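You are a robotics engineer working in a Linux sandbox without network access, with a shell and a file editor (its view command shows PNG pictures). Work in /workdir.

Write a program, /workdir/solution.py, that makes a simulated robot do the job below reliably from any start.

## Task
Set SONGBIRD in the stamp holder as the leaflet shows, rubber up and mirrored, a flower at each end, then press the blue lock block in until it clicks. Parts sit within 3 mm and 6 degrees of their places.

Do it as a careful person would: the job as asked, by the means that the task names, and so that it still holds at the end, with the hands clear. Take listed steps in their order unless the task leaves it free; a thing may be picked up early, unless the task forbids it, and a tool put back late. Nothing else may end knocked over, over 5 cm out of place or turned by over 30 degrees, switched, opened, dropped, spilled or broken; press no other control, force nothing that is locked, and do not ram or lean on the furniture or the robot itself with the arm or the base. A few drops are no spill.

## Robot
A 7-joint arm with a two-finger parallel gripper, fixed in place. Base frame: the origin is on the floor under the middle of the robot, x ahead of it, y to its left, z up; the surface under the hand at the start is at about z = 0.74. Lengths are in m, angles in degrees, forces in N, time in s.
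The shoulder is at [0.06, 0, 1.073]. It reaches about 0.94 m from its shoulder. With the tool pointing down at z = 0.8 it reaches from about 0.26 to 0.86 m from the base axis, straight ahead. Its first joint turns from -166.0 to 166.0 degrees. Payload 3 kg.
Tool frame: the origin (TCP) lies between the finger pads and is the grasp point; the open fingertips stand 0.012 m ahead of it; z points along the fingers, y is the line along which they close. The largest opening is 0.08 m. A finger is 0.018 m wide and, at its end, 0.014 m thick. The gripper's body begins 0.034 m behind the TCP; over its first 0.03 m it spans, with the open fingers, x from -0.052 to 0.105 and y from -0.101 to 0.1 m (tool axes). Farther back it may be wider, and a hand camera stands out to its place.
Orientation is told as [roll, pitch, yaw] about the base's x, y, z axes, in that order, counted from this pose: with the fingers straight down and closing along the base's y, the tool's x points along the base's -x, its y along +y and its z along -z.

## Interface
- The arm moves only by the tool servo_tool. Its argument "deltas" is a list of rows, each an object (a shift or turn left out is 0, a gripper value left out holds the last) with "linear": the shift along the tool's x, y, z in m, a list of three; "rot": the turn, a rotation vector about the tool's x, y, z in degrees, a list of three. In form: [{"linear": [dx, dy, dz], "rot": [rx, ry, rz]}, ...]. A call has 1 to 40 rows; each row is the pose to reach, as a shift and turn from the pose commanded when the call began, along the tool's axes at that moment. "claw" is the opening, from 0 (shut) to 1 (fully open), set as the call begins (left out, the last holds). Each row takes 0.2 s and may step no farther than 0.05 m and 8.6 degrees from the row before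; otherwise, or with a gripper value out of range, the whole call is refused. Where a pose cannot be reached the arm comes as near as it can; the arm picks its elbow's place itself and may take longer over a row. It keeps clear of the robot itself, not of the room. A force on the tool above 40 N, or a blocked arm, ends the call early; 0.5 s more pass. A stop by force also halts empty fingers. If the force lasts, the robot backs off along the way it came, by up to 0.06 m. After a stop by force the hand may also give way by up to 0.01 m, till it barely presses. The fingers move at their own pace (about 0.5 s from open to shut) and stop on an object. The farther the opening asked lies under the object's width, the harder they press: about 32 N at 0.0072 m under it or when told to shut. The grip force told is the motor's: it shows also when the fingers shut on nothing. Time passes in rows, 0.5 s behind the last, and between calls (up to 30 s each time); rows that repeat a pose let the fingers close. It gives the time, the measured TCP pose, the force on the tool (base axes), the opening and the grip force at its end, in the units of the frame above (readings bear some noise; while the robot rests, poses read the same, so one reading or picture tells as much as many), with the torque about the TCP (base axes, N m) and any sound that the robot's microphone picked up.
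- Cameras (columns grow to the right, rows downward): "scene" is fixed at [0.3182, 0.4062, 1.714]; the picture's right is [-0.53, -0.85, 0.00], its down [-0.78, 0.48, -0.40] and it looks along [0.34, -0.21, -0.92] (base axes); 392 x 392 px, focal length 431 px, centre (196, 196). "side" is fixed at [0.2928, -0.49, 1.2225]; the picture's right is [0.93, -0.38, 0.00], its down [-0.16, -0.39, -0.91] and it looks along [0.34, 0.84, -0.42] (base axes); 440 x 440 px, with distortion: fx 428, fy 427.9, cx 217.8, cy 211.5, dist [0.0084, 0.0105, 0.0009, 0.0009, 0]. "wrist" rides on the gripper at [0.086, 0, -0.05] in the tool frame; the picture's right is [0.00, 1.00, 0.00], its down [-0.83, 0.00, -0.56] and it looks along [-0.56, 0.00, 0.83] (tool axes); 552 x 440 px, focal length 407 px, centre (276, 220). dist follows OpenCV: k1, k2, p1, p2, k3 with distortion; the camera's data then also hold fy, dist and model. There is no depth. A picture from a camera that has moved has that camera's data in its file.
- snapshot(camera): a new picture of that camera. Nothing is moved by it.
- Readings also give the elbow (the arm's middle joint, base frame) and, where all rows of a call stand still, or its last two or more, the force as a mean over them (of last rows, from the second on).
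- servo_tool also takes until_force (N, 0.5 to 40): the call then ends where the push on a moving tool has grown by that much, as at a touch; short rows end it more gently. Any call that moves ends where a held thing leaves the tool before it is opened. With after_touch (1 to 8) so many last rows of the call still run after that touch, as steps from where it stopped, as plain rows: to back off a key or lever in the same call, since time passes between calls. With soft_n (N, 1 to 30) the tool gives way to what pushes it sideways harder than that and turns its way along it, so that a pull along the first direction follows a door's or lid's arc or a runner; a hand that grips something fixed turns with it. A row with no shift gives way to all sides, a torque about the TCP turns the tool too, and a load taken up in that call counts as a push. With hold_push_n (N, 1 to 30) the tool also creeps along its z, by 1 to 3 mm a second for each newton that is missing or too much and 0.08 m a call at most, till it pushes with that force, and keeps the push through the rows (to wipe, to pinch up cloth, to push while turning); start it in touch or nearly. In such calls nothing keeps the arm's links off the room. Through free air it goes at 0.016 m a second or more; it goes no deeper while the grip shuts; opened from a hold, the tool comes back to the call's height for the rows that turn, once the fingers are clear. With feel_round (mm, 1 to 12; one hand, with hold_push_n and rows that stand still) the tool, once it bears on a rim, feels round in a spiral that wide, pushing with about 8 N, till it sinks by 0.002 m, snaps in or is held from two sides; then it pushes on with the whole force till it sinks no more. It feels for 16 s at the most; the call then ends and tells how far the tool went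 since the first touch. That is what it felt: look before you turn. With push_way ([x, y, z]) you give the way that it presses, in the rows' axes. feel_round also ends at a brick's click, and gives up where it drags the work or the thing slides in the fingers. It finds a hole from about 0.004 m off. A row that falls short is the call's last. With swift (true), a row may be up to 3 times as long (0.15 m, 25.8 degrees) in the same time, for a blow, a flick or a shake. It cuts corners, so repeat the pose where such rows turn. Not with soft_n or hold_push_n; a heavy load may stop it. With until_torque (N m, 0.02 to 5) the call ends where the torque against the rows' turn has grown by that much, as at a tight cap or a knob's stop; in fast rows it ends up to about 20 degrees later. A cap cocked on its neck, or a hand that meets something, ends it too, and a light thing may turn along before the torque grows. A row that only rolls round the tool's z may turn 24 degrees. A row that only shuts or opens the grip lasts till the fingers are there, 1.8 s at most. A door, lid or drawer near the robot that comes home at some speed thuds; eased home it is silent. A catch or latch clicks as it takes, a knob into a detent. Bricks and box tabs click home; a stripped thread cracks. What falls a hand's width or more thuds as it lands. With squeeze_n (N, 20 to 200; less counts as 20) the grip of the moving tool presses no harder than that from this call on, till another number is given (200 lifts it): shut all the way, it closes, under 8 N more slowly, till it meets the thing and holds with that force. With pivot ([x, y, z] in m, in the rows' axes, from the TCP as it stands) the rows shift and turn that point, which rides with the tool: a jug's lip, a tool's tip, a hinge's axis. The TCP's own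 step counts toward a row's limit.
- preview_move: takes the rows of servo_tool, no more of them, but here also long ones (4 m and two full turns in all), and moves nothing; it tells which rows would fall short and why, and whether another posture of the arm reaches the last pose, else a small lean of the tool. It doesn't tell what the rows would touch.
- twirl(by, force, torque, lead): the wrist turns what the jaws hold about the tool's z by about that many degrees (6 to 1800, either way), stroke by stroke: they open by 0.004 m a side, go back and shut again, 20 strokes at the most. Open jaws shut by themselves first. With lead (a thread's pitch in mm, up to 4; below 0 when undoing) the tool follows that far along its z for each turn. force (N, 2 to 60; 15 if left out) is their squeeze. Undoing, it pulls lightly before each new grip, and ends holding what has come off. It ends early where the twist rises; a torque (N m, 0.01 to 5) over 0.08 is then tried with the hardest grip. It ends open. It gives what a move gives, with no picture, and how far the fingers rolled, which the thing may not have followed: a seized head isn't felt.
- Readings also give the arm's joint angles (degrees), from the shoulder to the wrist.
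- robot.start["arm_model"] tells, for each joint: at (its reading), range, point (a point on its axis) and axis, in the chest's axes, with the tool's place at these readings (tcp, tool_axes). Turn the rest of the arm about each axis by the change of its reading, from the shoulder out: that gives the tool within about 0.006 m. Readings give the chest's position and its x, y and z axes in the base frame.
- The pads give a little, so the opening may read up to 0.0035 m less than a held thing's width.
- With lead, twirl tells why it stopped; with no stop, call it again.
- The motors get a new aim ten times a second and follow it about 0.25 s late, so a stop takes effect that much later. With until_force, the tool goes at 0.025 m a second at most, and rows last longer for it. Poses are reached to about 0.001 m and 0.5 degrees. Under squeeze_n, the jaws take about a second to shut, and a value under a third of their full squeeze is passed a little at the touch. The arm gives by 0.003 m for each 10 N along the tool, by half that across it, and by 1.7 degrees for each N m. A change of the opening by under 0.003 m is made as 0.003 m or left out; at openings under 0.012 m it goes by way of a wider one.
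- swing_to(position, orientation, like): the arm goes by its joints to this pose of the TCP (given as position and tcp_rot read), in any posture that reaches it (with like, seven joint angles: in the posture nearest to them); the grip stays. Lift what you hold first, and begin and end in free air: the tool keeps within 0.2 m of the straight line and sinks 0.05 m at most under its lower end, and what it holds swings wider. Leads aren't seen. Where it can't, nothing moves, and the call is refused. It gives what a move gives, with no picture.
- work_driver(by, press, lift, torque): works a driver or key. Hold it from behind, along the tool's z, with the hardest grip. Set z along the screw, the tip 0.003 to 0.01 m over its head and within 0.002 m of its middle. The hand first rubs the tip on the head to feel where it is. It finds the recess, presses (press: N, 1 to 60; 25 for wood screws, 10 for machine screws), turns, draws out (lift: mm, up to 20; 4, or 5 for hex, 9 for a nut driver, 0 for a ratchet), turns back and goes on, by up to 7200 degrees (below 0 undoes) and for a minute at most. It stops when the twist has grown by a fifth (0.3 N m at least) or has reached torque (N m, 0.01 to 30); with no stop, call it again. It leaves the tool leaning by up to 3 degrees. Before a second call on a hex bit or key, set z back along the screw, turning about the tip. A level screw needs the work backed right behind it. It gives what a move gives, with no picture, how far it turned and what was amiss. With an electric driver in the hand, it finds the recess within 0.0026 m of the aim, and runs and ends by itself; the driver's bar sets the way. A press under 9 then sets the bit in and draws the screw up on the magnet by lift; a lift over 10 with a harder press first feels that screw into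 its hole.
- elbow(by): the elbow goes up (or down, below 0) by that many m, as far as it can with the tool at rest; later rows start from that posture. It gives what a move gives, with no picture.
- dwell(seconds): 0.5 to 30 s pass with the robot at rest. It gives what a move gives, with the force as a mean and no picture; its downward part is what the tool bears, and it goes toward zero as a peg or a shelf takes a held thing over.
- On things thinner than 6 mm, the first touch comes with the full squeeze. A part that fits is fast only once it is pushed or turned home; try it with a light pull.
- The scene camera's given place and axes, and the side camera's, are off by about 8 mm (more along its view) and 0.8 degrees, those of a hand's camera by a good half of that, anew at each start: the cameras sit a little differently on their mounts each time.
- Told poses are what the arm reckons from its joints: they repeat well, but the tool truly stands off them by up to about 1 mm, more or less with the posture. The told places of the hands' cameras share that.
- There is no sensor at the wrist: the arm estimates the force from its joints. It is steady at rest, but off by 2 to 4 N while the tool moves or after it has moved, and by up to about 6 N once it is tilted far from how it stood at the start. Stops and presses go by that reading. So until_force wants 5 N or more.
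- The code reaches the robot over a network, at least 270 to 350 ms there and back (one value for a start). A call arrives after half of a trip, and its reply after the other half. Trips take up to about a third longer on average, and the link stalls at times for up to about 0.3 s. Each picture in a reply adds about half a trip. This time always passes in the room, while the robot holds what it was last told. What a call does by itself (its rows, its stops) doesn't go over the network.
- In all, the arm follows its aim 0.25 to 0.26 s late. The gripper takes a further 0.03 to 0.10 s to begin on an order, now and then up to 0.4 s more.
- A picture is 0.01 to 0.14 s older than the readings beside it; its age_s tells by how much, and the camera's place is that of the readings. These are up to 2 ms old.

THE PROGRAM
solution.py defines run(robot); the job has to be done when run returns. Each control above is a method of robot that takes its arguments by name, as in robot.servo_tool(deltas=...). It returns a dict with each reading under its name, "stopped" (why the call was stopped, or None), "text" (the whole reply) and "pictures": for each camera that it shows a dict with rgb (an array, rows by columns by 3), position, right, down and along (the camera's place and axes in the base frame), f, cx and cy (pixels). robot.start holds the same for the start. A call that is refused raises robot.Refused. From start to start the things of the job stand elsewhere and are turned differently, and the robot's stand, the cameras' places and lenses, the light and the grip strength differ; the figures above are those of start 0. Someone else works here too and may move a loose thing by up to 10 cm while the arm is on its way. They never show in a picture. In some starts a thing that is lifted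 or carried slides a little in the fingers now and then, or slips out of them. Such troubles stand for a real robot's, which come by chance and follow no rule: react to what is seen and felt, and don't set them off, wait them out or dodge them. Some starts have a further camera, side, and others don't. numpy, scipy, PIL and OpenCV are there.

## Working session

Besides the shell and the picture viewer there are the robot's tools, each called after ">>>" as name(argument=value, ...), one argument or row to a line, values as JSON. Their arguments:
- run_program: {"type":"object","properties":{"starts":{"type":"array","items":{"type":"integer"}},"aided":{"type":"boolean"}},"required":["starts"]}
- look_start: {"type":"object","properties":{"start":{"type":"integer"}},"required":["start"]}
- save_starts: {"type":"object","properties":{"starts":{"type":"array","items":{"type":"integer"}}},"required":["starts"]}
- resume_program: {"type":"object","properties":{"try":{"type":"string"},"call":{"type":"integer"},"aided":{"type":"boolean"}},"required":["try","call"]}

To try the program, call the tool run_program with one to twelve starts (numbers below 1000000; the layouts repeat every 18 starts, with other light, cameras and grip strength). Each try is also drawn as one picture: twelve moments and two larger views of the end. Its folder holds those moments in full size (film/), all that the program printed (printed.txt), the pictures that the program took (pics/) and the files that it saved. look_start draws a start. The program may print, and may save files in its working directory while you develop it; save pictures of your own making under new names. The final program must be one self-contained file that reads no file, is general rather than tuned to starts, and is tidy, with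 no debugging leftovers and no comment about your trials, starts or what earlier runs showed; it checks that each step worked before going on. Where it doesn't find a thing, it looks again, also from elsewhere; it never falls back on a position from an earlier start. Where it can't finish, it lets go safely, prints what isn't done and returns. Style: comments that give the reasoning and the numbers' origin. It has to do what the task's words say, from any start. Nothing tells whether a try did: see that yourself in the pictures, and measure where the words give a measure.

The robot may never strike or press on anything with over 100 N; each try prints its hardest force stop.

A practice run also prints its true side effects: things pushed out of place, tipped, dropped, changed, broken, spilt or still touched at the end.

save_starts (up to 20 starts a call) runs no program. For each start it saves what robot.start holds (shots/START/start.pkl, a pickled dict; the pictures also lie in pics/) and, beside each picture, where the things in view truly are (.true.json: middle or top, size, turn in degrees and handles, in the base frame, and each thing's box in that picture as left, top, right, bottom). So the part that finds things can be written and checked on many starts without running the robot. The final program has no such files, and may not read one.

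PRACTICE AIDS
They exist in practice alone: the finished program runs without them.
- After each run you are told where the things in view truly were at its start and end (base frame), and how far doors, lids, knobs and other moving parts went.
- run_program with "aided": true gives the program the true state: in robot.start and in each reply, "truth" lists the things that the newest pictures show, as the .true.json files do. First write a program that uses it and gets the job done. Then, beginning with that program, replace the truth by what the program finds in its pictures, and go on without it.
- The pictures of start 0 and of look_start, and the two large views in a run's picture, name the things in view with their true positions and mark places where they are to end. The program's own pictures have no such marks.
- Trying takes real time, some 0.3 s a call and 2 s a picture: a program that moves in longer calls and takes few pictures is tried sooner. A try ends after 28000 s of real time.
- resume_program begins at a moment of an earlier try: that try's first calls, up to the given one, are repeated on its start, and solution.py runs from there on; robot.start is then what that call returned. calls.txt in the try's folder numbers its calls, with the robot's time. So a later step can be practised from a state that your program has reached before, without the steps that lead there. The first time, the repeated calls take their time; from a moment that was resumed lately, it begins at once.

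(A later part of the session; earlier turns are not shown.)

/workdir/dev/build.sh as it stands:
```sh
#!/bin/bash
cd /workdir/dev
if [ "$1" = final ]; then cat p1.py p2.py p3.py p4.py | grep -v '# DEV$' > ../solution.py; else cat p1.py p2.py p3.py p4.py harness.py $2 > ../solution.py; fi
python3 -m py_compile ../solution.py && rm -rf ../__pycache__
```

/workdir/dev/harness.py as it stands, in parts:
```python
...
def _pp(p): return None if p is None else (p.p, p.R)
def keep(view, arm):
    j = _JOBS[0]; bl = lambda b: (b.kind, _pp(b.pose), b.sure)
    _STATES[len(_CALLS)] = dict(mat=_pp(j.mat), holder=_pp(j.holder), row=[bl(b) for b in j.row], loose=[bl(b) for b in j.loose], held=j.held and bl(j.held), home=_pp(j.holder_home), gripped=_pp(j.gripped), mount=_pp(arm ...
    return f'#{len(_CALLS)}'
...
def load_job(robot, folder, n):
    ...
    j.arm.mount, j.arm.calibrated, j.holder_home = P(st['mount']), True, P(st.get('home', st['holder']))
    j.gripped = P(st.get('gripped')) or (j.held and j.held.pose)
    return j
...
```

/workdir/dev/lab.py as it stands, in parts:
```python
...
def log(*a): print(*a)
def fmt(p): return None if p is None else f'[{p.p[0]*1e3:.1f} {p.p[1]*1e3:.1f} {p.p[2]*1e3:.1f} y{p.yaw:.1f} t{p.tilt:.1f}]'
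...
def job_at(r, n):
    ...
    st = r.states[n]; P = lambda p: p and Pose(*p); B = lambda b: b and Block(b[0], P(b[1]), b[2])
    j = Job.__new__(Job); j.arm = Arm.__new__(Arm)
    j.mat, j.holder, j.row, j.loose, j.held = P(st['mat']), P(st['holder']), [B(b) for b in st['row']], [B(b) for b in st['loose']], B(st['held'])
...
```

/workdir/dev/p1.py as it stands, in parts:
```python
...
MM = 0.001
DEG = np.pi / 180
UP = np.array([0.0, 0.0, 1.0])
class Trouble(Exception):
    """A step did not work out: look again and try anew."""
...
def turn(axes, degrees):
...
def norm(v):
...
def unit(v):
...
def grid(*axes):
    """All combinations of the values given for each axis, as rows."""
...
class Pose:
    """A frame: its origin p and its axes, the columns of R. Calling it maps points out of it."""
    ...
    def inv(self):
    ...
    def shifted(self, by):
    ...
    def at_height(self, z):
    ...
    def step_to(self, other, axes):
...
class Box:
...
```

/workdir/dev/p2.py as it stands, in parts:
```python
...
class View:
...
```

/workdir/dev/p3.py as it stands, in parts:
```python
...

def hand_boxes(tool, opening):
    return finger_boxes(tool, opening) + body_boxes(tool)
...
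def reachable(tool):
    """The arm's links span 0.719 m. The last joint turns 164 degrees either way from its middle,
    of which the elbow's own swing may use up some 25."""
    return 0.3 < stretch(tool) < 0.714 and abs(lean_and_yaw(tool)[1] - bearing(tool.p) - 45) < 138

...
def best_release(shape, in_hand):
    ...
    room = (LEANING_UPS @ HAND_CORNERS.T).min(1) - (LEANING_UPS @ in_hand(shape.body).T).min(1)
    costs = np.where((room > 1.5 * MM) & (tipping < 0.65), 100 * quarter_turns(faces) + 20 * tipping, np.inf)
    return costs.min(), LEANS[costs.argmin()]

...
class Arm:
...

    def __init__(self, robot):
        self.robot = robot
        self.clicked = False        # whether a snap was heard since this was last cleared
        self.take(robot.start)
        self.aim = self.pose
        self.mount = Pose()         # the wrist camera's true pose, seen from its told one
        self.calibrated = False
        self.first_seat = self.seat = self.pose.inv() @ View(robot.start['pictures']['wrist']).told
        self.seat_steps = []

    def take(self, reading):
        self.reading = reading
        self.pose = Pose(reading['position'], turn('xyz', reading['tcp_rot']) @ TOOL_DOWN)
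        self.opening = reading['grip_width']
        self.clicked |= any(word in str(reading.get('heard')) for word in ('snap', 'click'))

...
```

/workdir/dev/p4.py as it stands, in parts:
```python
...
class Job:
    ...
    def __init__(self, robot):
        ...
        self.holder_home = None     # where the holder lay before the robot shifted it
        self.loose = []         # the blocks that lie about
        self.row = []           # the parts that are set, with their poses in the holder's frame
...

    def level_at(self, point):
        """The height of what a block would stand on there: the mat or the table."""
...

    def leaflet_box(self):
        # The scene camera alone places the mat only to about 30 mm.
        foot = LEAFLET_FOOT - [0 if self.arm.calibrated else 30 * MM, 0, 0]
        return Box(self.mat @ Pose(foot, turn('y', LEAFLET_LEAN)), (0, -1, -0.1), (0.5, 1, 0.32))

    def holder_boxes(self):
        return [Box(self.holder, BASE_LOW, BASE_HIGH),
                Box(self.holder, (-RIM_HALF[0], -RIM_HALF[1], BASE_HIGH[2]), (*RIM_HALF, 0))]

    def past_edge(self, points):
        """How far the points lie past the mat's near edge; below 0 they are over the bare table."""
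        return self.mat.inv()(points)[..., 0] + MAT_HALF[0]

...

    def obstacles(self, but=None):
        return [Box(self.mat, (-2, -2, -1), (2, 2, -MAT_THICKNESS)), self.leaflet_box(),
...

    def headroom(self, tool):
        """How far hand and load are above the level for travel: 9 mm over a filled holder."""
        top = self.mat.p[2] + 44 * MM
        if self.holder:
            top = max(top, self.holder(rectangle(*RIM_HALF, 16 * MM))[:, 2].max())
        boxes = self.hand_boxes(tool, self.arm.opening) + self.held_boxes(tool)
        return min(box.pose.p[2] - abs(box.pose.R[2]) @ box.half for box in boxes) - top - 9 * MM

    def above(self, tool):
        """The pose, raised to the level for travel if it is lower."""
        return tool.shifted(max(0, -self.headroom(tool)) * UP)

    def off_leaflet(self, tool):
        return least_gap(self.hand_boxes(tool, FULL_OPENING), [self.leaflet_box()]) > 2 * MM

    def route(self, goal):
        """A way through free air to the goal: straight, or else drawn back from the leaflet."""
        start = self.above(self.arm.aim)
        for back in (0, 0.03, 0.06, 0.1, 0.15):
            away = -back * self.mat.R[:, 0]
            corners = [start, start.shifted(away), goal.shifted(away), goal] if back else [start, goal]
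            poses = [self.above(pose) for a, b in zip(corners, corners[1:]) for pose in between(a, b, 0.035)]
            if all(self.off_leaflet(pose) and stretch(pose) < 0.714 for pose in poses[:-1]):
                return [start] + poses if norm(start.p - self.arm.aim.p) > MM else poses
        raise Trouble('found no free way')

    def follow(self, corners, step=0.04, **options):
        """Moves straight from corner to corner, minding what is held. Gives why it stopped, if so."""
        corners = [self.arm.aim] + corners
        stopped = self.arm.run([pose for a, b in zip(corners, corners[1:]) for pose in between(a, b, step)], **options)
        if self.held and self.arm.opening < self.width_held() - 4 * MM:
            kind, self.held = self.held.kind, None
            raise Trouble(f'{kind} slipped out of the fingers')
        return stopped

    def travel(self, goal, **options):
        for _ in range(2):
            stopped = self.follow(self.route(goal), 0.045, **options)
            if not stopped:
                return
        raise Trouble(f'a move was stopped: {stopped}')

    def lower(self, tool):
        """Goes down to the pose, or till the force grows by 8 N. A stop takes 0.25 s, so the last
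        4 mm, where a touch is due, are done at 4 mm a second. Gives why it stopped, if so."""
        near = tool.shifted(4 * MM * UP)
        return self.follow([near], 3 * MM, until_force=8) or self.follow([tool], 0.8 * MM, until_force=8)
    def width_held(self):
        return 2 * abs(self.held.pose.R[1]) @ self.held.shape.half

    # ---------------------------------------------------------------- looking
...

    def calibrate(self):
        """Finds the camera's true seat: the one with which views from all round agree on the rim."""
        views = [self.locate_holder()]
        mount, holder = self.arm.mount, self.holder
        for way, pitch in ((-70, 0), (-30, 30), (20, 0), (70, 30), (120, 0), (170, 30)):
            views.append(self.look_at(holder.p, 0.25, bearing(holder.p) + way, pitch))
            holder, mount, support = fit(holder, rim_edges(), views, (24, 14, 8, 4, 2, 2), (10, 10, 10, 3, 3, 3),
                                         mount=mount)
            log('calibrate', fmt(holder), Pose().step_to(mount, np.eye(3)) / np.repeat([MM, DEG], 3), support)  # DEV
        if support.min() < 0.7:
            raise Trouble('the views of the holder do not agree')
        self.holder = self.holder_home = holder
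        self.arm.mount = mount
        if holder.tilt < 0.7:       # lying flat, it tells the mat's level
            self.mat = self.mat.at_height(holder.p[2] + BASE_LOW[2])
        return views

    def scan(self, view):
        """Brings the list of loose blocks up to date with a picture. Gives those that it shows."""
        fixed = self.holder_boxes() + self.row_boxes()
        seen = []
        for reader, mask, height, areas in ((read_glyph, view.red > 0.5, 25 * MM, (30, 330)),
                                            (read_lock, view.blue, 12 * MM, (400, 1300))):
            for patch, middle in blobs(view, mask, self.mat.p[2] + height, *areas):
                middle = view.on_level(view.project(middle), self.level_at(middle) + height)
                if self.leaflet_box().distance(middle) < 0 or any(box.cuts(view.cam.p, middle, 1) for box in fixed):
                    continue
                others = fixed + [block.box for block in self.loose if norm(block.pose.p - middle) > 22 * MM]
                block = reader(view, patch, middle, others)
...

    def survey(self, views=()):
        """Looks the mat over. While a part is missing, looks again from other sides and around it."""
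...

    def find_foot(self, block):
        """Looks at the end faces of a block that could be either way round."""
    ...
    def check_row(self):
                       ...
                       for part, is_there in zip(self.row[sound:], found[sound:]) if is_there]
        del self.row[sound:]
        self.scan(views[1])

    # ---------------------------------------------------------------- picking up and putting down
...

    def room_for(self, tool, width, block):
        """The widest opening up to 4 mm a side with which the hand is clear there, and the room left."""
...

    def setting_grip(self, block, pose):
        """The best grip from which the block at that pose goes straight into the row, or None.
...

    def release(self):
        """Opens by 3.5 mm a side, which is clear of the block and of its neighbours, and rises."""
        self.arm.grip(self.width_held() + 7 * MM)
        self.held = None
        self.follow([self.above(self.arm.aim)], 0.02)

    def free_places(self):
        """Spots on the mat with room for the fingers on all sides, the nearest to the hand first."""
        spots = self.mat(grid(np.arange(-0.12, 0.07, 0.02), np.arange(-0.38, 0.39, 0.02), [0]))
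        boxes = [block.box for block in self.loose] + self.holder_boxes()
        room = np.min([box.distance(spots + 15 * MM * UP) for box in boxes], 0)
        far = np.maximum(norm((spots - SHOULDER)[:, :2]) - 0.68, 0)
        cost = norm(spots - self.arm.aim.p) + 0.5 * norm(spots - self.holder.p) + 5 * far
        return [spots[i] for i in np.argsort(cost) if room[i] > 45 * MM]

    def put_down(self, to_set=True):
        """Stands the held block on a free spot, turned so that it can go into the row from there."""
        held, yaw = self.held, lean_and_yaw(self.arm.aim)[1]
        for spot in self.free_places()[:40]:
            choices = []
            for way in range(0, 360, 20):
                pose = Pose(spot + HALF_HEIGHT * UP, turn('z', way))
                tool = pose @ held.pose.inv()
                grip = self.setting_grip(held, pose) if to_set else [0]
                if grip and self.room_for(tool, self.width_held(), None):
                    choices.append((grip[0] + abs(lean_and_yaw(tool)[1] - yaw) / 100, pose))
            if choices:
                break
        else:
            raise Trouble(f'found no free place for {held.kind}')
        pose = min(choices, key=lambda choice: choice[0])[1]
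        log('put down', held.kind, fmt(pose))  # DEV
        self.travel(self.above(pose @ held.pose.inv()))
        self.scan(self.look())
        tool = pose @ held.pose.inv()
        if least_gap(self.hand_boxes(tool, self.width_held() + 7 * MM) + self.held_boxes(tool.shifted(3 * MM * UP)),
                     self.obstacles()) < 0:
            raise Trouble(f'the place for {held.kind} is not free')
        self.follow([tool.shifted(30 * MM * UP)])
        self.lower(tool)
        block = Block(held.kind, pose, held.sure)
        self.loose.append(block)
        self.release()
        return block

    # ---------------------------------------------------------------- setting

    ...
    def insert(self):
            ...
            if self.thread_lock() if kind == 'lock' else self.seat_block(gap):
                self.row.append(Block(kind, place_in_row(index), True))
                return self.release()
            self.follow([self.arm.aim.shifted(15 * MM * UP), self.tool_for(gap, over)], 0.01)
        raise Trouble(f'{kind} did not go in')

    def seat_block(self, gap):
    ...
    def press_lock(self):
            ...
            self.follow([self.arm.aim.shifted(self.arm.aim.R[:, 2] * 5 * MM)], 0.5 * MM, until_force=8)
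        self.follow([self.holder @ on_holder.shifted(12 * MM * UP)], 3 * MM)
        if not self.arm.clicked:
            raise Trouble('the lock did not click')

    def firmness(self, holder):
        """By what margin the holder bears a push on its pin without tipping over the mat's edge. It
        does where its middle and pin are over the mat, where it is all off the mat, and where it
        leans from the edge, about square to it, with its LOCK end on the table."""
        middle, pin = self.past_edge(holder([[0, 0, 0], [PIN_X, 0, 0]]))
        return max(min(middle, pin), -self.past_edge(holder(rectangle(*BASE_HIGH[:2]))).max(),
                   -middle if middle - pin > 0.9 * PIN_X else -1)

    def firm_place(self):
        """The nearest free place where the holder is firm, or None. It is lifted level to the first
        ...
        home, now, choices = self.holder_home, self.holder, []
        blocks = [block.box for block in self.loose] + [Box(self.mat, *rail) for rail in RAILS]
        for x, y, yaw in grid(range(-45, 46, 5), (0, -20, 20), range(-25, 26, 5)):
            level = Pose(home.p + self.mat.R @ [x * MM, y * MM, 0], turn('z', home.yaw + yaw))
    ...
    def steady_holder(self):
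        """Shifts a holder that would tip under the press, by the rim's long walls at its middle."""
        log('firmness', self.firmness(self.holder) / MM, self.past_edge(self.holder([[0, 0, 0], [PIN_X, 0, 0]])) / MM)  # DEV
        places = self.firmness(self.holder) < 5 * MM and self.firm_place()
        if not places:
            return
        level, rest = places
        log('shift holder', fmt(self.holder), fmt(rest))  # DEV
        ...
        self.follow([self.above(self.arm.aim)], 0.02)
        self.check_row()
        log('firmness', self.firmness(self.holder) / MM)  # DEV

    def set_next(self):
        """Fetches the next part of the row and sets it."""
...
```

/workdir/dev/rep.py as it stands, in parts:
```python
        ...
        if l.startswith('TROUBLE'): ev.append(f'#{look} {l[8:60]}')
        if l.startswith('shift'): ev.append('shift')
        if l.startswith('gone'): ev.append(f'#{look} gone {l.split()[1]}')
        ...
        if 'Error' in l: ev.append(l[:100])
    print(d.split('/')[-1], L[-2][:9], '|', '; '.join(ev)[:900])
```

```bash
cd /workdir/dev; python3 - <<'EOF'
p=open('p3.py').read()
p=p.replace('''    costs = np.where((room > 1.5 * MM) & (tipping < 0.65), 100 * quarter_turns(faces) + 20 * tipping, np.inf)
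''','''    costs = 100 * quarter_turns(faces) + 20 * tipping + 4 * np.maximum(2 - room / MM, 0)
    costs[(room < 0.3 * MM) | (tipping > 0.75)] = np.inf
''')
open('p3.py','w').write(p)

p=open('p4.py').read()
def swap(start, end, new):
    global p
    a=p.index(start); b=p.index(end, a) if end else len(p)
    p=p[:a]+new+p[b:]
def rep(old,new):
    global p
    assert old in p, old
    p=p.replace(old,new)

swap("    def __init__(self, robot):","    def level_at",'''    def __init__(self, robot):
        self.arm = Arm(robot)
        self.mat = self.holder = self.leaflet = None
        self.holder_home = None     # where the holder lay before the robot shifted it
        self.loose = []             # the blocks that lie about
        self.row = []               # the parts that are set, with their poses in the holder's frame
        self.checked = True         # whether the row has been seen to be right since it was last disturbed
        self.locked = False
        self.held = None            # the block in the fingers, with its pose in the tool's frame
        self.gripped = None         # that pose as it was when gripped, or after its last slide
        self.slipped = None         # the block that last slipped out, at the place where it did

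    # ---------------------------------------------------------------- room

''')
swap("    def leaflet_box(self):","    def holder_boxes",'''    def leaflet_box(self):
        """The leaflet and its prop; till it is found, all places where it could stand."""
        if self.leaflet:
            return Box(self.leaflet, (-4 * MM, -LEAFLET_HALF - 8 * MM, -0.1), (0.25, LEAFLET_HALF + 8 * MM, 0.31))
        # The scene camera alone places the mat only to about 30 mm.
        foot = LEAFLET_FOOT - (0 if self.arm.calibrated else 30 * MM)
        return Box(self.mat @ Pose([foot, 0, -MAT_THICKNESS], turn('y', LEAFLET_LEAN - 2)), (0, -1, -0.1), (0.5, 1, 0.32))

    def tall_boxes(self):
        return [self.leaflet_box(), *(Box(self.mat, *wall) for wall in WALLS)]

''')
swap("    def obstacles(self","    def headroom",'''    def rail_boxes(self):
        return [Box(self.mat, *rail) for rail in RAILS]

    def obstacles(self, but=()):
        return [Box(self.mat, (-2, -2, -1), (2, 2, -MAT_THICKNESS)),
                Box(self.mat, (-MAT_HALF[0], -MAT_HALF[1], -1), (*MAT_HALF, 0)),
                *self.tall_boxes(), *self.rail_boxes(), *self.holder_boxes(), *self.row_boxes(),
                *(block.box for block in self.loose if block not in but)]

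    def on_holder(self, block):
        """Whether a loose block lies in or on the holder rather than beside it."""
        x, y, z = self.holder.inv()(block.pose.p)
        return abs(x) < BASE_HIGH[0] and abs(y) < BASE_HIGH[1] and z > BASE_HIGH[2]

    def stands(self, block):
        """Whether it stands upright on the mat or the table, which is where a scan finds it."""
        return block.upright and abs(block.pose.p[2] - HALF_HEIGHT - self.level_at(block.pose.p)) < 4 * MM

''')
swap("    def headroom","    def above",'''    def headroom(self, tool):
        """How far hand and load are above the level for travel: 9 mm over a filled holder."""
        top = self.mat.p[2] + 44 * MM
        if self.holder:
            top = max(top, self.holder(rectangle(*RIM_HALF, 16 * MM))[:, 2].max(),
                      *(block.pose.p[2] + norm(block.shape.half) for block in self.loose))
        boxes = hand_boxes(tool, self.arm.opening) + self.held_boxes(tool)
        return min(box.pose.p[2] - abs(box.pose.R[2]) @ box.half for box in boxes) - top - 9 * MM

''')
swap("    def off_leaflet","    def lower",'''    def off_leaflet(self, tool):
        """Whether the hand is clear there of the leaflet and the walls."""
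        return least_gap(hand_boxes(tool, FULL_OPENING), self.tall_boxes()) > MM

    def route(self, goal):
        """A way through free air to the goal: straight, or else drawn back from the leaflet. A block
        is carried at 0.1 m a second, so that it doesn't fly far if it slips."""
        start, step = self.above(self.arm.aim), 0.02 if self.held else 0.035
        for back in (0, 0.03, 0.06, 0.1, 0.15):
            away = -back * self.mat.R[:, 0]
            corners = [start, start.shifted(away), goal.shifted(away), goal] if back else [start, goal]
            poses = [self.above(pose) for a, b in zip(corners, corners[1:]) for pose in between(a, b, step)]
            if all(self.off_leaflet(pose) and stretch(pose) < 0.716 for pose in poses[:-1]):
                return [start] + poses if norm(start.p - self.arm.aim.p) > MM else poses
        raise Trouble('found no free way')

    def follow(self, corners, step=0.04, **options):
        """Moves straight from corner to corner, minding what is held. Gives why it stopped, if so."""
        corners = [self.arm.aim] + corners
        stopped = self.arm.run([pose for a, b in zip(corners, corners[1:]) for pose in between(a, b, step)], **options)
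        if self.held and self.arm.opening < self.width_held() - 4 * MM:
            self.slipped, self.held = Block(self.held.kind, self.arm.pose @ self.held.pose), None
            raise Trouble(f'{self.slipped.kind} slipped out of the fingers')
        return stopped

    def travel(self, goal, **options):
        for _ in range(2):
            self.arm.raise_elbow()
            stopped = self.follow(self.route(goal), 0.045, **options)
            if not stopped:
                return
        raise Trouble(f'a move was stopped: {stopped}')

''')
rep("self.hand_boxes(","hand_boxes(")
swap("    def calibrate(self):","    def scan",'''    def calibrate(self):
        """Finds the camera's true seat: the one with which views from all round agree on the rim."""
        views = [self.locate_holder()]
        mount, holder = self.arm.mount, self.holder
        for way, pitch in ((-70, 0), (-30, 30), (20, 0), (70, 30), (120, 0), (170, 30)):
            view = self.look_at(holder.p, 0.25, bearing(holder.p) + way, pitch)
            *fitted, support = fit(holder, rim_edges(), views + [view], (24, 14, 8, 4, 2, 2), (10, 10, 10, 3, 3, 3),
                                   mount=mount)
            if support.min() > 0.7:     # else it has caught a wrong edge
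                views.append(view)
                holder, mount = fitted
            log('calibrate', fmt(holder), Pose().step_to(mount, np.eye(3)) / np.repeat([MM, DEG], 3), support)  # DEV
        if len(views) < 6:
            raise Trouble('the views of the holder do not agree')
        self.holder = self.holder_home = holder
        self.arm.mount = mount
        if holder.tilt < 0.7:       # lying flat, it tells the mat's level
            self.mat = self.mat.at_height(holder.p[2] + BASE_LOW[2])
        for view in views:
            view.cam = view.told @ mount
        return views

    def locate_leaflet(self):
        """Finds the leaflet, so that the hand may go beside it and closer to it."""
        views = [self.look_at(self.mat([0.19, y, 0.03]), 0.35, self.mat.yaw, 0) for y in (0.15, -0.15)]
        self.leaflet = find_leaflet(views, self.mat)

''')
rep('''        fixed = self.holder_boxes() + self.row_boxes()
        seen = []
''','''        fixed = self.holder_boxes() + self.row_boxes() + [block.box for block in self.loose if not self.stands(block)]
        seen = []
''')
swap("    def survey(self","    def find_foot",'''    def survey(self, views):
        """Looks the mat over, places it exactly and lists the blocks on it."""
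        side = 1 if self.mat.inv()(self.arm.aim.p)[1] > 0 else -1
        for y in side * np.array([0.3, 0.1, -0.1, -0.3]):
            spot = self.mat([0.04, y, 0])
            views.append(self.look_at(spot, 0.3, bearing(spot)))
        self.mat = find_mat(views, self.mat.p[2], 2 * MM) or self.mat
        self.arm.calibrated = True
        log('mat', fmt(self.mat))  # DEV
        for view in views:
            self.scan(view)

    def cover_known(self, view, margin):
        for box in self.row_boxes() + [block.box for block in self.loose]:
            view.cover(box.corners(), margin)

    def strays(self, view):
        """Spots on and near the mat where the picture shows some small thing that is not known."""
        self.cover_known(view, 6)
        border = along_loop(self.mat(rectangle(*MAT_HALF)), 4 * MM)[0]
        ends = [grid((side * TROUGH_END, side * BASE_HIGH[0]), (BASE_LOW[1], BASE_HIGH[1]), (BASE_LOW[2], 0)) for side in (-1, 1)]
        for points in [*(box.corners() for box in self.rail_boxes()),
                       *map(self.holder, [*ends, LABEL, grid([PIN_X], [0], (0, -TROUGH_DEPTH))]),
                       *([p, p - MAT_THICKNESS * UP] for p in border if self.holder_boxes()[0].distance(p) > 0)]:
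            view.cover(points, 6)
        near = Box(self.mat, (-0.38, -0.52, -1), (LEAFLET_FOOT, 0.52, 1))
        return [spot for spot in odd_spots(view, self.mat.p[2] + 20 * MM) if near.distance(spot) < 0]

    def examine(self, kinds, spot):
        """Looks from four sides for a block of one of these kinds that lies any way up at the spot,
        and enters it. A lock is always read in this way: from above it looks alike on all faces."""
        views = [self.look_at(spot, 0.2, bearing(spot) + way, 0) for way in (-70, 10, 90, 170)]
        for view in views:
            self.scan(view)
        self.loose = [block for block in self.loose if block.kind != 'lock' or 'lock' not in kinds]
        if any(norm(block.pose.p - spot) < 25 * MM and block.kind in kinds for block in self.loose):
            return
        others = self.row_boxes() + self.holder_boxes()[:1] + [block.box for block in self.loose]
        for view in views:
            self.cover_known(view, 2)
        found = [(*fitted, kind) for kind in kinds if (fitted := read_tumbled(views, kind, spot, others))]
        if found:
            _, pose, kind = max(found, key=lambda scored: scored[0])
            flat = settled(SHAPES[kind], pose, self.level_at(pose.p))
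            self.note(Block(kind, flat if flat.near(pose, 3 * MM, 5) else pose, seen_from=0.2))

    def search(self):
        """Looks for missing parts: where one slipped out, then all over the mat and the table around
        it, each time from another side. Whatever is odd in a picture is looked at closely."""
        places = [(self.slipped.pose.at_height(self.mat.p[2]).p, 0.33, way) for way in (0, 90)] if self.slipped else []
        side = 1 if self.mat.inv()(self.arm.aim.p)[1] > 0 else -1
        for row, (x, way) in enumerate(((0.08, 60), (-0.08, 0), (-0.24, 90), (0.08, -60))):
            places += [(self.mat([x, y, 0]), 0.27, way) for y in side * (-1) ** row * np.linspace(0.38, -0.38, 5)]
        doubt_lock, self.slipped = self.slipped and self.slipped.kind == 'lock', None
        tried = []
        for place, distance, way in places:
            log('missing', self.missing())  # DEV
            view = self.look_at(place, distance, bearing(place) + way)
            for block in self.scan(view):
                if block.kind == 'lock' and doubt_lock:
                    self.examine(['lock'], block.pose.p)
            for spot in self.strays(view):
                if self.missing() and not any(norm(spot - old) < 12 * MM for old in tried):
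                    log('odd spot', self.mat.inv()(spot) / MM)  # DEV
                    tried.append(spot)
                    self.examine(self.missing(), spot)
            if not self.missing():
                return
        raise Trouble(f'could not find {", ".join(self.missing())}')

''')
rep('''        del self.row[sound:]
''','''        del self.row[sound:]
        self.checked = True
''')
swap("    def room_for","    def setting_grip",'''    def room_for(self, tool, width, obstacles):
        """The widest opening up to 4 mm a side with which the hand is clear there, and the room left."""
        if not (reachable(tool) and least_gap(body_boxes(tool), obstacles) > 0 and reachable(self.above(tool))):
            return None
        for side in (4 * MM, 3 * MM, 2 * MM):
            gap = least_gap(finger_boxes(tool, width + 2 * side), obstacles)
            if gap > 0.6 * side:
                return width + 2 * side, min(side, gap)
        return None

''')
swap("    def setting_grip","    def release",'''    def setting_grip(self, block):
        """The best grip from which the block goes straight into the row, or None.

        The fingers take it by its ends, with their tips 13 mm over its foot so that they stay 3 mm
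        over the rim, and so far to the LOCK side that they don't overhang its neighbour.
        """
        if not block.upright:
            return None
        least = max(0, FINGER_HALF + 0.8 * MM - block.shape.half[0])
        yaw, obstacles, grips = lean_and_yaw(self.arm.aim)[1], self.obstacles([block]), []
        for about, way, more in grid((0, 180) if block.kind in ('flower', 'lock') else [0], (0, 180), (0, 2, 4)):
            shift = least + more * MM
            grip = Pose([shift, 0, 13 * MM], turn('z', way) @ TOOL_DOWN)
            turned = block.pose @ Pose(R=turn('z', about))
            room = shift < block.shape.half[0] - MM and self.room_for(turned @ grip, 2 * HALF_LENGTH, obstacles)
            if room and self.fits_in_row(grip.inv()):
                yaws = [yaw] + [lean_and_yaw(at @ grip)[1] for at in (turned, self.holder @ place_in_row(len(self.row)))]
                cost = np.sum(abs(np.diff(yaws))) / 200 + more - 2 * room[1] / MM
                grips.append(Grip(cost, turned @ grip, room[0], turned))
        return min(grips, key=lambda grip: grip.cost, default=None)

    def any_grip(self, block, limit=np.inf, without=()):
        """The best grip by which the block can be lifted at all, if one costs less than the limit."""
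        yaw, obstacles, best = lean_and_yaw(self.arm.aim)[1], self.obstacles([block, *without]), None
        for cost, grip in ways_to_grip(block.kind, tuple(block.pose.R[2].round(2))):
            if cost >= limit:
                break
            tool = block.pose @ grip
            room = self.room_for(tool, 2 * abs(grip.R[:, 1]) @ block.shape.half, obstacles)
            if room:
                cost += (abs(lean_and_yaw(tool)[1] - yaw) / 200 + 4 - room[1] / MM
                         + max(0, stretch(tool) - 0.7) / (2 * MM))
                if cost < limit:
                    limit, best = cost, Grip(cost, tool, room[0], block.pose)
        return best

    def line_up(self, block, choose_grip):
        """Looks at a standing block from over its grip until that grip holds good, and gives it."""
        grip = choose_grip(block)
        for _ in range(4):
            if not grip:
                break
            self.travel(self.above(grip.tool).shifted(15 * MM * UP), claw=grip.opening / FULL_OPENING)
            if not self.stands(block):
                return grip
            if block not in self.scan(self.look()):
                # The fingers may hide it.
                block.seen_from = np.inf
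                if block not in self.loose or block not in self.scan(self.look_at(block.pose.p, 0.2)):
                    self.loose = [other for other in self.loose if other is not block]
                    raise Trouble(f'{block.kind} is not where it was')
                self.travel(self.above(grip.tool))
            planned, grip = grip, choose_grip(block)
            if grip and grip.tool.near(planned.tool, 8 * MM, 10):
                return grip
        raise Trouble(f'could not line up over {block.kind}')

    def pick(self, block, choose_grip):
        """Lifts the block and measures how it sits in the fingers."""
        _, tool, opening, block.pose = self.line_up(block, choose_grip)
        log('pick', block.kind, fmt(tool), 'opening', opening)  # DEV
        # The fingers come down along the two faces that they are to hold, from 12 mm over the top.
        across = tool.R[:, 1]
        lift = unit(UP - across * across[2]) * (block.box.corners()[:, 2].max() + 24 * MM - tool.p[2])
        self.follow([self.above(tool.shifted(lift)), tool.shifted(lift)], claw=opening / FULL_OPENING)
        stopped = self.follow([tool], 4 * MM, until_force=8)
        if stopped and not self.arm.pose.near(tool, 2.5 * MM, 3):
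            block.seen_from = np.inf
            self.loose = [other for other in self.loose if other is not block or self.stands(block)]
            raise Trouble(f'the fingers met something beside {block.kind}')
        self.arm.grip(0)
        in_hand = self.arm.pose.inv() @ block.pose
        self.gripped = in_hand.shifted([0, -in_hand.p[1], 0])
        self.held = Block(block.kind, self.gripped, block.sure)
        self.loose.remove(block)
        # The pads give, so the opening reads up to 3.5 mm under the width; the rubber adds 1.7 mm.
        if not -4 * MM < self.arm.opening - self.width_held() < 2 * MM:
            self.slipped, self.held = block, None
            self.arm.grip(opening)
            raise Trouble(f'the fingers did not close on {block.kind}')
        self.follow([self.above(self.arm.aim)], 0.015)
        self.look()

''')
swap("    def free_places","    # ---------------------------------------------------------------- setting",'''    def free_places(self):
        """Spots on the mat with room for the fingers on all sides, roomy and near ones first."""
        spots = self.mat(grid(np.arange(-0.12, 0.07, 0.02), np.arange(-0.38, 0.39, 0.02), [0]))
        boxes = [block.box for block in self.loose] + self.holder_boxes()
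        room = np.min([box.distance(spots + 15 * MM * UP) for box in boxes], 0)
        far = np.maximum(norm((spots - SHOULDER)[:, :2]) - 0.68, 0)
        cost = norm(spots - self.arm.aim.p) + 0.5 * norm(spots - self.holder.p) + 5 * far - 4 * np.minimum(room, 0.08)
        return [spots[i] for i in np.argsort(cost) if room[i] > 40 * MM]

    def letting_go(self, spot, way):
        """The tool's pose at that yaw that has the held block touch the mat at the spot."""
        R = turn('yz', [best_release(self.held.shape, self.held.pose)[1], way]) @ TOOL_DOWN
        turned = Pose(R=R @ self.held.pose.R)
        return turned.shifted(spot - turned(self.held.shape.body)[:, 2].min() * UP) @ self.held.pose.inv()

    def place_to_put(self):
        """A free spot and a yaw of the hand that leave the held block fit for what comes next: to be
        stood up further, or to go into the row. Failing that, any free spot."""
        held, yaw, obstacles, spare = self.held, lean_and_yaw(self.arm.aim)[1], self.obstacles(), None
        for spot in self.free_places()[:40]:
            for way in yaw + np.array(sorted(range(-180, 180, 20), key=abs)):
                tool = self.letting_go(spot, way)
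                if not self.room_for(tool, self.width_held(), obstacles):
                    continue
                spare = spare or (spot, way)
                block = Block(held.kind, settled(held.shape, tool @ held.pose, spot[2]))
                if not block.upright:
                    fit_for_more = self.any_grip(block, 100 * quarter_turns(-block.pose.R[2]) - 50)
                else:
                    fit_for_more = not self.is_next(block) or self.setting_grip(block)
                if fit_for_more:
                    return spot, way
        if not spare:
            raise Trouble(f'found no free place for {held.kind}')
        return spare

    def put_down(self):
        """Sets the held block down on a free spot, upright if the grip allows."""
        held, (spot, way) = self.held, self.place_to_put()
        self.travel(self.above(self.letting_go(spot, way)))
        self.scan(self.look())
        tool = self.letting_go(spot, way)
        log('put down', held.kind, fmt(tool @ held.pose), fmt(tool))  # DEV
        if least_gap(hand_boxes(tool, self.width_held() + 7 * MM) + self.held_boxes(tool.shifted(3 * MM * UP)),
                     self.obstacles()) < 0:
            raise Trouble(f'the place for {held.kind} is not free')
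        self.follow([self.above(tool), tool.shifted(30 * MM * UP)], 0.02)
        self.lower(tool)
        self.release()
        pose = tool @ held.pose
        if pose.tilt < 4 and held.kind != 'lock':
            self.loose.append(Block(held.kind, settled(held.shape, pose, spot[2]), held.sure))
        else:
            self.examine([held.kind], pose.p)

''')
rep('''                self.row.append(Block(kind, place_in_row(index), True))
                return self.release()
''','''                self.row.append(Block(kind, place_in_row(index), True))
                self.checked = False
                return self.release()
''')
rep('''        raise Trouble(f'{kind} did not go in')
''','''        self.held.sure = False      # so it is put down and looked at afresh
        raise Trouble(f'{kind} did not go in')
''')
rep('''        self.follow([self.holder @ on_holder.shifted(12 * MM * UP)], 3 * MM)
        if not self.arm.clicked:
''','''        self.follow([self.holder @ on_holder.shifted(12 * MM * UP)], 3 * MM)
        self.locked, self.checked = self.arm.clicked, False
        if not self.locked:
''')
swap("    def firmness","    def firm_place",'''    def firmness(self, holder):
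        """By what margin the holder bears the row and a push on its pin without tipping over the mat's
        edge. It does where its pin and a spot 10 mm past its middle are over the mat, where it is all
        off the mat, and where it leans from the edge, about square to it, its LOCK end on the table."""
        past, middle, pin = self.past_edge(holder(grid((-10 * MM, 0, PIN_X), [0], [0])))
        return max(min(past, pin), -self.past_edge(holder(rectangle(*BASE_HIGH[:2]))).max(),
                   -middle if middle - pin > 0.9 * PIN_X else -1)

''')
rep("[Box(self.mat, *rail) for rail in RAILS]\n        for x, y, yaw","self.rail_boxes()\n        for x, y, yaw")
swap("    def set_next",None,'''    # ---------------------------------------------------------------- what to do next

    def is_next(self, block):
        return len(self.row) < len(ROW) and block.kind == ROW[len(self.row)]

    def lift(self, block):
        """Lifts a block in any way. If there is no room for that, finds out where the leaflet really
        stands, and at last lifts a part away that is in the hand's way. The spares are left alone."""
        if not self.any_grip(block) and not self.leaflet:
            self.locate_leaflet()
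        if self.any_grip(block):
            return self.pick(block, self.any_grip)
        for other in sorted(self.loose, key=lambda other: norm(other.pose.p - block.pose.p))[1:4]:
            if other.kind in ROW and self.any_grip(block, without=[other]) and self.any_grip(other):
                return self.pick(other, self.any_grip)
        raise Trouble(f'found no way to grip {block.kind}')

    def fetch(self):
        """Takes the next part of the row: fit for setting if it can, else to be put down anew."""
        block = min(filter(self.is_next, self.loose),
                    key=lambda b: (b.upright, not self.setting_grip(b), norm(b.pose.p - self.arm.aim.p)))
        if block.upright:
            self.find_foot(block)
        if block in self.loose and block.sure and self.setting_grip(block):
            self.pick(block, self.setting_grip)
        elif block in self.loose:
            self.lift(block)

    def step(self):
        """Does what is due next, going by what was last seen."""
        strewn = [block for block in self.loose if self.on_holder(block)]
        if not self.arm.calibrated:
            self.locate_mat()
            self.survey(self.calibrate())
        elif self.held:
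            if strewn or not (self.is_next(self.held) and self.held.sure and self.fits_in_row(self.held.pose)):
                self.put_down()
            elif not self.checked:
                self.check_row()
            else:
                self.insert()
        elif self.missing() and not self.locked:
            self.search()
        elif strewn and not self.locked:
            self.checked = False
            self.lift(max(strewn, key=lambda block: self.holder.inv()(block.pose.p) @ [1, 0, 20]))
        elif not self.checked:
            self.check_row()
        elif len(self.row) == len(ROW):
            self.press_lock()
        elif not self.steady_holder():
            log('=====', ROW[len(self.row)])  # DEV
            self.fetch()

    def back_off(self):
        """Gets the hand into free air, letting go of anything that it did not mean to hold."""
        if not self.held and self.arm.opening > 5 * MM and self.arm.reading['grip_force'] > 5:
            self.arm.grip(self.arm.opening + 8 * MM)
        if self.mat:
            self.follow([self.above(self.arm.aim)], 0.02)

    def attempt(self, *steps):
        """Gives whether the steps all worked."""
        try:
            for step in steps:
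                step()
            return True
        except (Trouble, self.arm.robot.Refused) as trouble:
            print(trouble)
            log('TROUBLE', trouble)  # DEV
            self.checked = False
            return False

    def work(self):
        """Goes on till the lock has clicked and the row has been checked once more, or till nothing
        has been gained for long: a part takes 3 to 12 steps, and a step that fails counts as 4."""
        most = patience = 0
        while not (self.locked and self.checked) and patience < 45:
            if not self.attempt(self.step):
                self.attempt(self.back_off)
                patience += 3
            patience += 1
            if self.checked and len(self.row) > most:
                most, patience = len(self.row), 0
        if self.held and not self.attempt(self.put_down):
            self.attempt(self.back_off, self.put_down)
        self.attempt(self.back_off)


def run(robot):
    job = Job(robot)
    job.work()
    if len(job.row) < len(ROW):
        print('Not done: not in place are', ', '.join(ROW[len(job.row):]) + '.')
    if not job.locked:
        print('Not done: the lock block has not clicked.')
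    elif len(job.row) == len(ROW):
        print('Done: SONGBIRD is set and the lock block has clicked.')
''')
rep('''        """Shifts a holder that would tip under the press, by the rim's long walls at its middle."""''','''        """Shifts a holder that would tip, by the rim's long walls at its middle. Gives whether it did."""''')
rep('''        places = self.firmness(self.holder) < 5 * MM and self.firm_place()
        if not places:
            return
''','''        places = self.shifts < 3 and self.firmness(self.holder) < 5 * MM and self.firm_place()
        if not places:
            return False
        self.shifts += 1
''')
rep('''        self.check_row()
        log('firmness', self.firmness(self.holder) / MM)  # DEV
''','''        self.checked = False
        return True
''')
rep('''        self.loose = []             # the''','''        self.shifts = 0
        self.loose = []             # the''')
open('p4.py','w').write(p)

p=open('lab.py').read()
p=p.replace("j = Job.__new__(Job); j.arm = Arm.__new__(Arm)","j = Job.__new__(Job); j.arm = Arm.__new__(Arm); j.leaflet = None")
open('lab.py','w').write(p)
EOF
./build.sh dev; python3 --version; cat > t18.py <<'EOF'
from lab import *
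import time
LT,MT=pickle.load(open('leaf.pkl','rb')); seen={}
# gather the full first truths for each layout
for d in sorted(glob.glob('/workdir/runs/01[457]_start*')):
    s=int(d.split('start')[1]); start,calls=pickle.load(open(d+'/calls.pkl','rb')); T={}
    for r in [start]+[c[2] for c in calls[:30]]:
        for t in r.get('truth',[]):
            key=(t['name'], t['centre'][1]>0.2 if 'flower' in t['name'] else 0); T.setdefault(key,t)
    seen.setdefault(s%18,{}); 
    for k,t in T.items(): seen[s%18].setdefault(k,t)
pickle.dump(seen,open('layouts.pkl','wb'))
print({k:len(v) for k,v in seen.items()})
EOF
python3 t18.py
```

```text
Python 3.13.15
{0: 17, 4: 18, 5: 17, 17: 18, 1: 17, 2: 16, 3: 17, 6: 17, 7: 17, 8: 17, 9: 18, 10: 17, 11: 17, 12: 17, 13: 17, 14: 18, 15: 18, 16: 18}
```

```bash
cd /workdir/dev; cat > t19.py <<'EOF'
from lab import *
import time
L=pickle.load(open('layouts.pkl','rb'))
def make(k):
    T=list(L[k].values()); g=lambda w:[t for t in T if w in t['name']][0]
    j=Job.__new__(Job); j.arm=Arm.__new__(Arm); j.arm.calibrated=True; j.arm.opening=0.034; j.arm.aim=Pose([.55,.2,.95],TOOL_DOWN)
    m=g('board'); j.mat=Pose(m['centre'],turn('z',m['yaw']+90)).at_height(.749); h=g('holder'); j.holder=j.holder_home=Pose(h['centre'],turn('z',h['yaw'])).at_height(.777)
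    l=g('leaflet'); leaf=Pose(Pose(l['centre'],turn('z',l['yaw']+90))([-0.0965,0,-0.133]),turn('yz',[26.8,l['yaw']+90]))
    j.row=[]; j.held=None; j.leaflet=None; j.loose=[]
    for t in T:
        if 'block' in t['name']:
            w=t['name'].split(); kind='flower' if w[0]=='flower' else 'lock' if w[1]=='lock' else w[1].upper()
            b=Block(kind,Pose(t['centre'],turn('z',t['yaw'])).at_height(.761),True)
            if not any(norm(o.pose.p-b.pose.p)<.005 for o in j.loose): j.loose.append(b)
    return j,leaf
if __name__=='__main__':
  for k in range(18):
    j,leaf=make(k); out=[]; t0=time.time()
    for i,kind in enumerate(ROW):
        bs=[b for b in j.loose if b.kind==kind]; b=min(bs,key=lambda b:not j.setting_grip(b))
        if not j.setting_grip(b):
            g=j.any_grip(b); tag=''
            if not g:
                j.leaflet=leaf; g=j.any_grip(b); tag='L'; j.leaflet=None
            if g:
                lean=norm(lean_and_yaw(g.tool)[0])/DEG
                j.held=Block(kind,g.tool.inv()@b.pose,True); j.loose.remove(b); j.arm.aim=j.above(g.tool); spot,way=j.place_to_put(); 
                ok=bool(j.setting_grip(Block(kind,settled(b.shape,j.letting_go(spot,way)@j.held.pose,.749)))); j.held=None; j.loose.append(b)
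                out.append(f'{kind}{tag}'+(f'(l{lean:.0f} c{g.cost:.0f} s{stretch(g.tool):.3f})' if g.cost>3 else '')+('' if ok else ' NOPLACE'))
            else: out.append(f'{kind} NONE at {j.mat.inv()(b.pose.p)[:2]/MM}')
        j.loose.remove(b); j.row.append(Block(kind,place_in_row(i),True))
    print(k,' '.join(out),'%.0fs'%(time.time()-t0))
EOF
python3 t19.py
```

```text
0 D I(l12 c7 s0.700) B flower 2s
1 I(l40 c7 s0.700) B G 1sTraceback (most recent call last):
  File "/workdir/dev/t19.py", line 20, in <module>
    bs=[b for b in j.loose if b.kind==kind]; b=min(bs,key=lambda b:not j.setting_grip(b))
                                               ~~~^^^^^^^^^^^^^^^^^^^^^^^^^^^^^^^^^^^^^^^
ValueError: min() iterable argument is empty
```

```bash
cd /workdir/dev; sed -i 's/bs=\[b for b in j.loose if b.kind==kind\]; b=min(bs,key=lambda b:not j.setting_grip(b))/bs=[b for b in j.loose if b.kind==kind]\n        if not bs: out.append("no-"+kind); j.row.append(Block(kind,place_in_row(i),True)); continue\n        b=min(bs,key=lambda b:not j.setting_grip(b))/' t19.py; python3 t19.py
```

```text
0 D I(l12 c7 s0.700) B flower 2s
1 I(l40 c7 s0.700) B G 1s
2 I(l24 c4 s0.701) no-flower lock(l32 c5 s0.701) 1s
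3 I 0s
4 B G(l28 c5 s0.700) S lock(l24 c3 s0.698) 1s
5 D B G no-flower lock 0s
6 I NONE at [146.24 241.48] B G(l16 c3 s0.629) S 1s
7 I G(l40 c6 s0.599) S 1s
8 I 0s
9 R B O S 1s
10 R S 0s
11 I(l44 c12 s0.712) B(l36 c5 s0.625) G(l16 c10 s0.627) N S flower 2s
12 D I N S 0s
13 I(l44 c9 s0.704) S no-flower 0s
14 D 0s
15 I 0s
16 D I NONE at [132.66 258.3 ] N 0s
17 B G 0s
```

```bash
cd /workdir/dev; sed -i 's/bearing(tool.p) - 45) < 138/bearing(tool.p) - 45) < 155/' p3.py; cat > t20.py <<'EOF'
from t19 import *
for k in (6,16,11):
    j,leaf=make(k); j.leaflet=leaf; b=[b for b in j.loose if b.kind=='I'][0]; obs=j.obstacles([b]); res=[]
    for dy in (0,-10,10,-20,20):
      res=[]
      for cost,grip in ways_to_grip('I',(0,0,1)):
        tool=b.pose@Pose(R=turn('z',dy))@grip
        if stretch(tool)<0.73 and abs(lean_and_yaw(tool)[1]-bearing(tool.p)-45)<155 and least_gap(body_boxes(tool),obs)>0 and least_gap(finger_boxes(tool,2*abs(grip.R[:,1])@b.shape.half+.008),obs)>.0012:
            res.append((round(stretch(tool),4),round(cost,1),round(norm(lean_and_yaw(tool)[0])/DEG),round(lean_and_yaw(tool)[1]-bearing(tool.p)),tuple((grip.p/MM).round().tolist())))
      print(k,dy,len(res),[tuple(map(lambda x: x if isinstance(x,tuple) else float(x),r)) for r in sorted(res)[:1]+sorted(res,key=lambda r:r[1]+max(0,r[0]-.7)*500)[:1]])
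EOF
python3 t20.py
```

```text
6 0 218 [(0.6976, 13.5, 44.0, 189.0, (-9.0, 0.0, 13.0)), (0.7073, 5.8, 40.0, 189.0, (-3.0, 0.0, 7.0))]
6 -10 186 [(0.697, 13.5, 44.0, 179.0, (-9.0, 0.0, 13.0)), (0.7066, 5.8, 40.0, 179.0, (-3.0, 0.0, 7.0))]
6 10 160 [(0.6999, 13.5, 44.0, 199.0, (-9.0, 0.0, 13.0)), (0.7026, 10.7, 44.0, 199.0, (-6.0, 0.0, 13.0))]
6 -20 195 [(0.6978, 13.5, 44.0, 169.0, (-9.0, 0.0, 13.0)), (0.7052, 5.8, 44.0, 169.0, (-3.0, 0.0, 7.0))]
6 20 0 []
16 0 117 [(0.7177, 15.0, 52.0, 124.0, (9.0, 0.0, 13.0)), (0.7244, 5.8, 44.0, 124.0, (3.0, 0.0, 7.0))]
16 -10 0 []
16 10 230 [(0.7, 15.0, 52.0, 134.0, (9.0, 0.0, 13.0)), (0.7092, 5.8, 44.0, 134.0, (3.0, 0.0, 7.0))]
16 -20 205 [(0.6841, 11.2, 40.0, 194.0, (0.0, 6.0, 17.0)), (0.6996, 4.1, 32.0, 194.0, (0.0, 0.0, 13.0))]
16 20 327 [(0.6875, 15.0, 52.0, 144.0, (9.0, 0.0, 13.0)), (0.7004, 5.5, 44.0, 144.0, (0.0, 0.0, 7.0))]
11 0 304 [(0.7085, 13.8, 40.0, 129.0, (0.0, -12.0, 17.0)), (0.7117, 5.8, 44.0, 130.0, (0.0, -3.0, 13.0))]
11 -10 66 [(0.7098, 11.7, 24.0, 30.0, (9.0, 0.0, 12.0)), (0.7123, 9.6, 24.0, 30.0, (6.0, 0.0, 12.0))]
11 10 380 [(0.6956, 11.2, 44.0, 140.0, (0.0, -6.0, 17.0)), (0.7003, 5.4, 40.0, 140.0, (0.0, -6.0, 11.0))]
11 -20 141 [(0.6954, 11.0, 32.0, 200.0, (3.0, 0.0, 17.0)), (0.6998, 9.6, 28.0, 200.0, (6.0, 0.0, 13.0))]
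11 20 452 [(0.6838, 12.1, 44.0, 150.0, (0.0, -9.0, 17.0)), (0.6995, 4.5, 36.0, 150.0, (0.0, 0.0, 13.0))]
```

```bash
cd /workdir/dev; python3 - <<'EOF'
p=open('p4.py').read()
def swap(start, end, new):
    global p
    a=p.index(start); b=p.index(end, a) if end else len(p)
    p=p[:a]+new+p[b:]
def rep(old,new):
    global p
    assert old in p, old
    p=p.replace(old,new)
swap("    def any_grip","    def line_up",'''    def any_grip(self, block, limit=np.inf, without=()):
        """The best grip by which the block can be lifted at all, if one costs less than the limit.
        Where reach or room leave no other way, the fingers take it askew, by two of its edges."""
        yaw, obstacles, best = lean_and_yaw(self.arm.aim)[1], self.obstacles([block, *without]), None
        for skew in (0, 10, -10, 20, -20):
            frame = Pose(block.pose.p, turn('z', skew) @ block.pose.R)
            for cost, grip in ways_to_grip(block.kind, tuple(block.pose.R[2].round(2))):
                cost += abs(skew)
                if cost >= limit:
                    break
                tool = frame @ grip
                room = self.room_for(tool, 2 * abs(tool.R[:, 1] @ block.pose.R) @ block.shape.half, obstacles)
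                if room:
                    cost += (abs(lean_and_yaw(tool)[1] - yaw) / 200 + 4 - room[1] / MM
                             + max(0, stretch(tool) - 0.7) / (2 * MM))
                    if cost < limit:
                        limit, best = cost, Grip(cost, tool, room[0], block.pose)
        return best

''')
rep('''        return 2 * abs(self.held.pose.R[1]) @ self.held.shape.half
''','''        return 2 * self.held.shape.half[abs(self.held.pose.R[1]).argmax()]
''')
rep('''        if not -4 * MM < self.arm.opening - self.width_held() < 2 * MM:
''','''        if not self.width_held() - 4 * MM < self.arm.opening < 2 * abs(in_hand.R[1]) @ block.shape.half + 2 * MM:
''')
rep("        self.arm.grip(self.width_held() + 7 * MM)\n","        self.arm.grip(self.arm.opening + 8 * MM)\n")
rep("hand_boxes(tool, self.width_held() + 7 * MM)","hand_boxes(tool, self.arm.opening + 8 * MM)")
rep("self.room_for(tool, self.width_held(), obstacles)","self.room_for(tool, self.arm.opening, obstacles)")
open('p4.py','w').write(p)
p=open('p3.py').read()
rep("of which the elbow's own swing may use up some 25.","of which the lean and the elbow's swing may use up some 9.")
open('p3.py','w').write(p)
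p=open('harness.py').read()
rep("gripped=_pp(j.gripped),","gripped=_pp(j.gripped), leaflet=_pp(j.leaflet),")
rep("    j.gripped = P(","    j.leaflet = P(st.get('leaflet'))\n    j.gripped = P(")
open('harness.py','w').write(p)
p=open('rep.py').read()
rep("        if l.startswith('shift')","        if l.startswith(('tumbled', 'leaflet')): ev.append(' '.join(l.split()[:4] + l.split()[-1:]) if l[0] == 't' else 'leaflet')\n        if l.startswith('odd'): ev.append('odd')\n        if 'J [' in l and abs(int(l.split('J [')[1].split()[2])) > 90 and 'FLIP' not in ev: ev.append('FLIP')\n        if l.startswith('shift')")
rep("L[-2][:9], '|'","L[-2][:9], open(d + '/printed.txt').read().strip().split('\\n')[-1][:8], '|'")
open('rep.py','w').write(p)
EOF
python3 t19.py; ./build.sh dev
```

```text
0 D I(l12 c7 s0.700) B flower 3s
1 I(l40 c7 s0.700) B G 1s
2 I(l24 c4 s0.701) no-flower lock(l32 c5 s0.701) 1s
3 I 0s
4 B G(l28 c5 s0.700) S lock(l24 c3 s0.698) 1s
5 D no-flower lock 0s
6 I(l44 c12 s0.700) G(l16 c4 s0.629) 1s
7 I G(l40 c6 s0.599) S 1s
8 I 0s
9 R 1s
10 S 0s
11 I(l44 c12 s0.712) B(l36 c5 s0.625) G(l16 c10 s0.627) S flower 2s
12 D I S 0s
13 I(l44 c9 s0.704) S no-flower 0s
14 D 0s
15 I 0s
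16 D I(l44 c21 s0.709) N 1s
17 B G 0s
```

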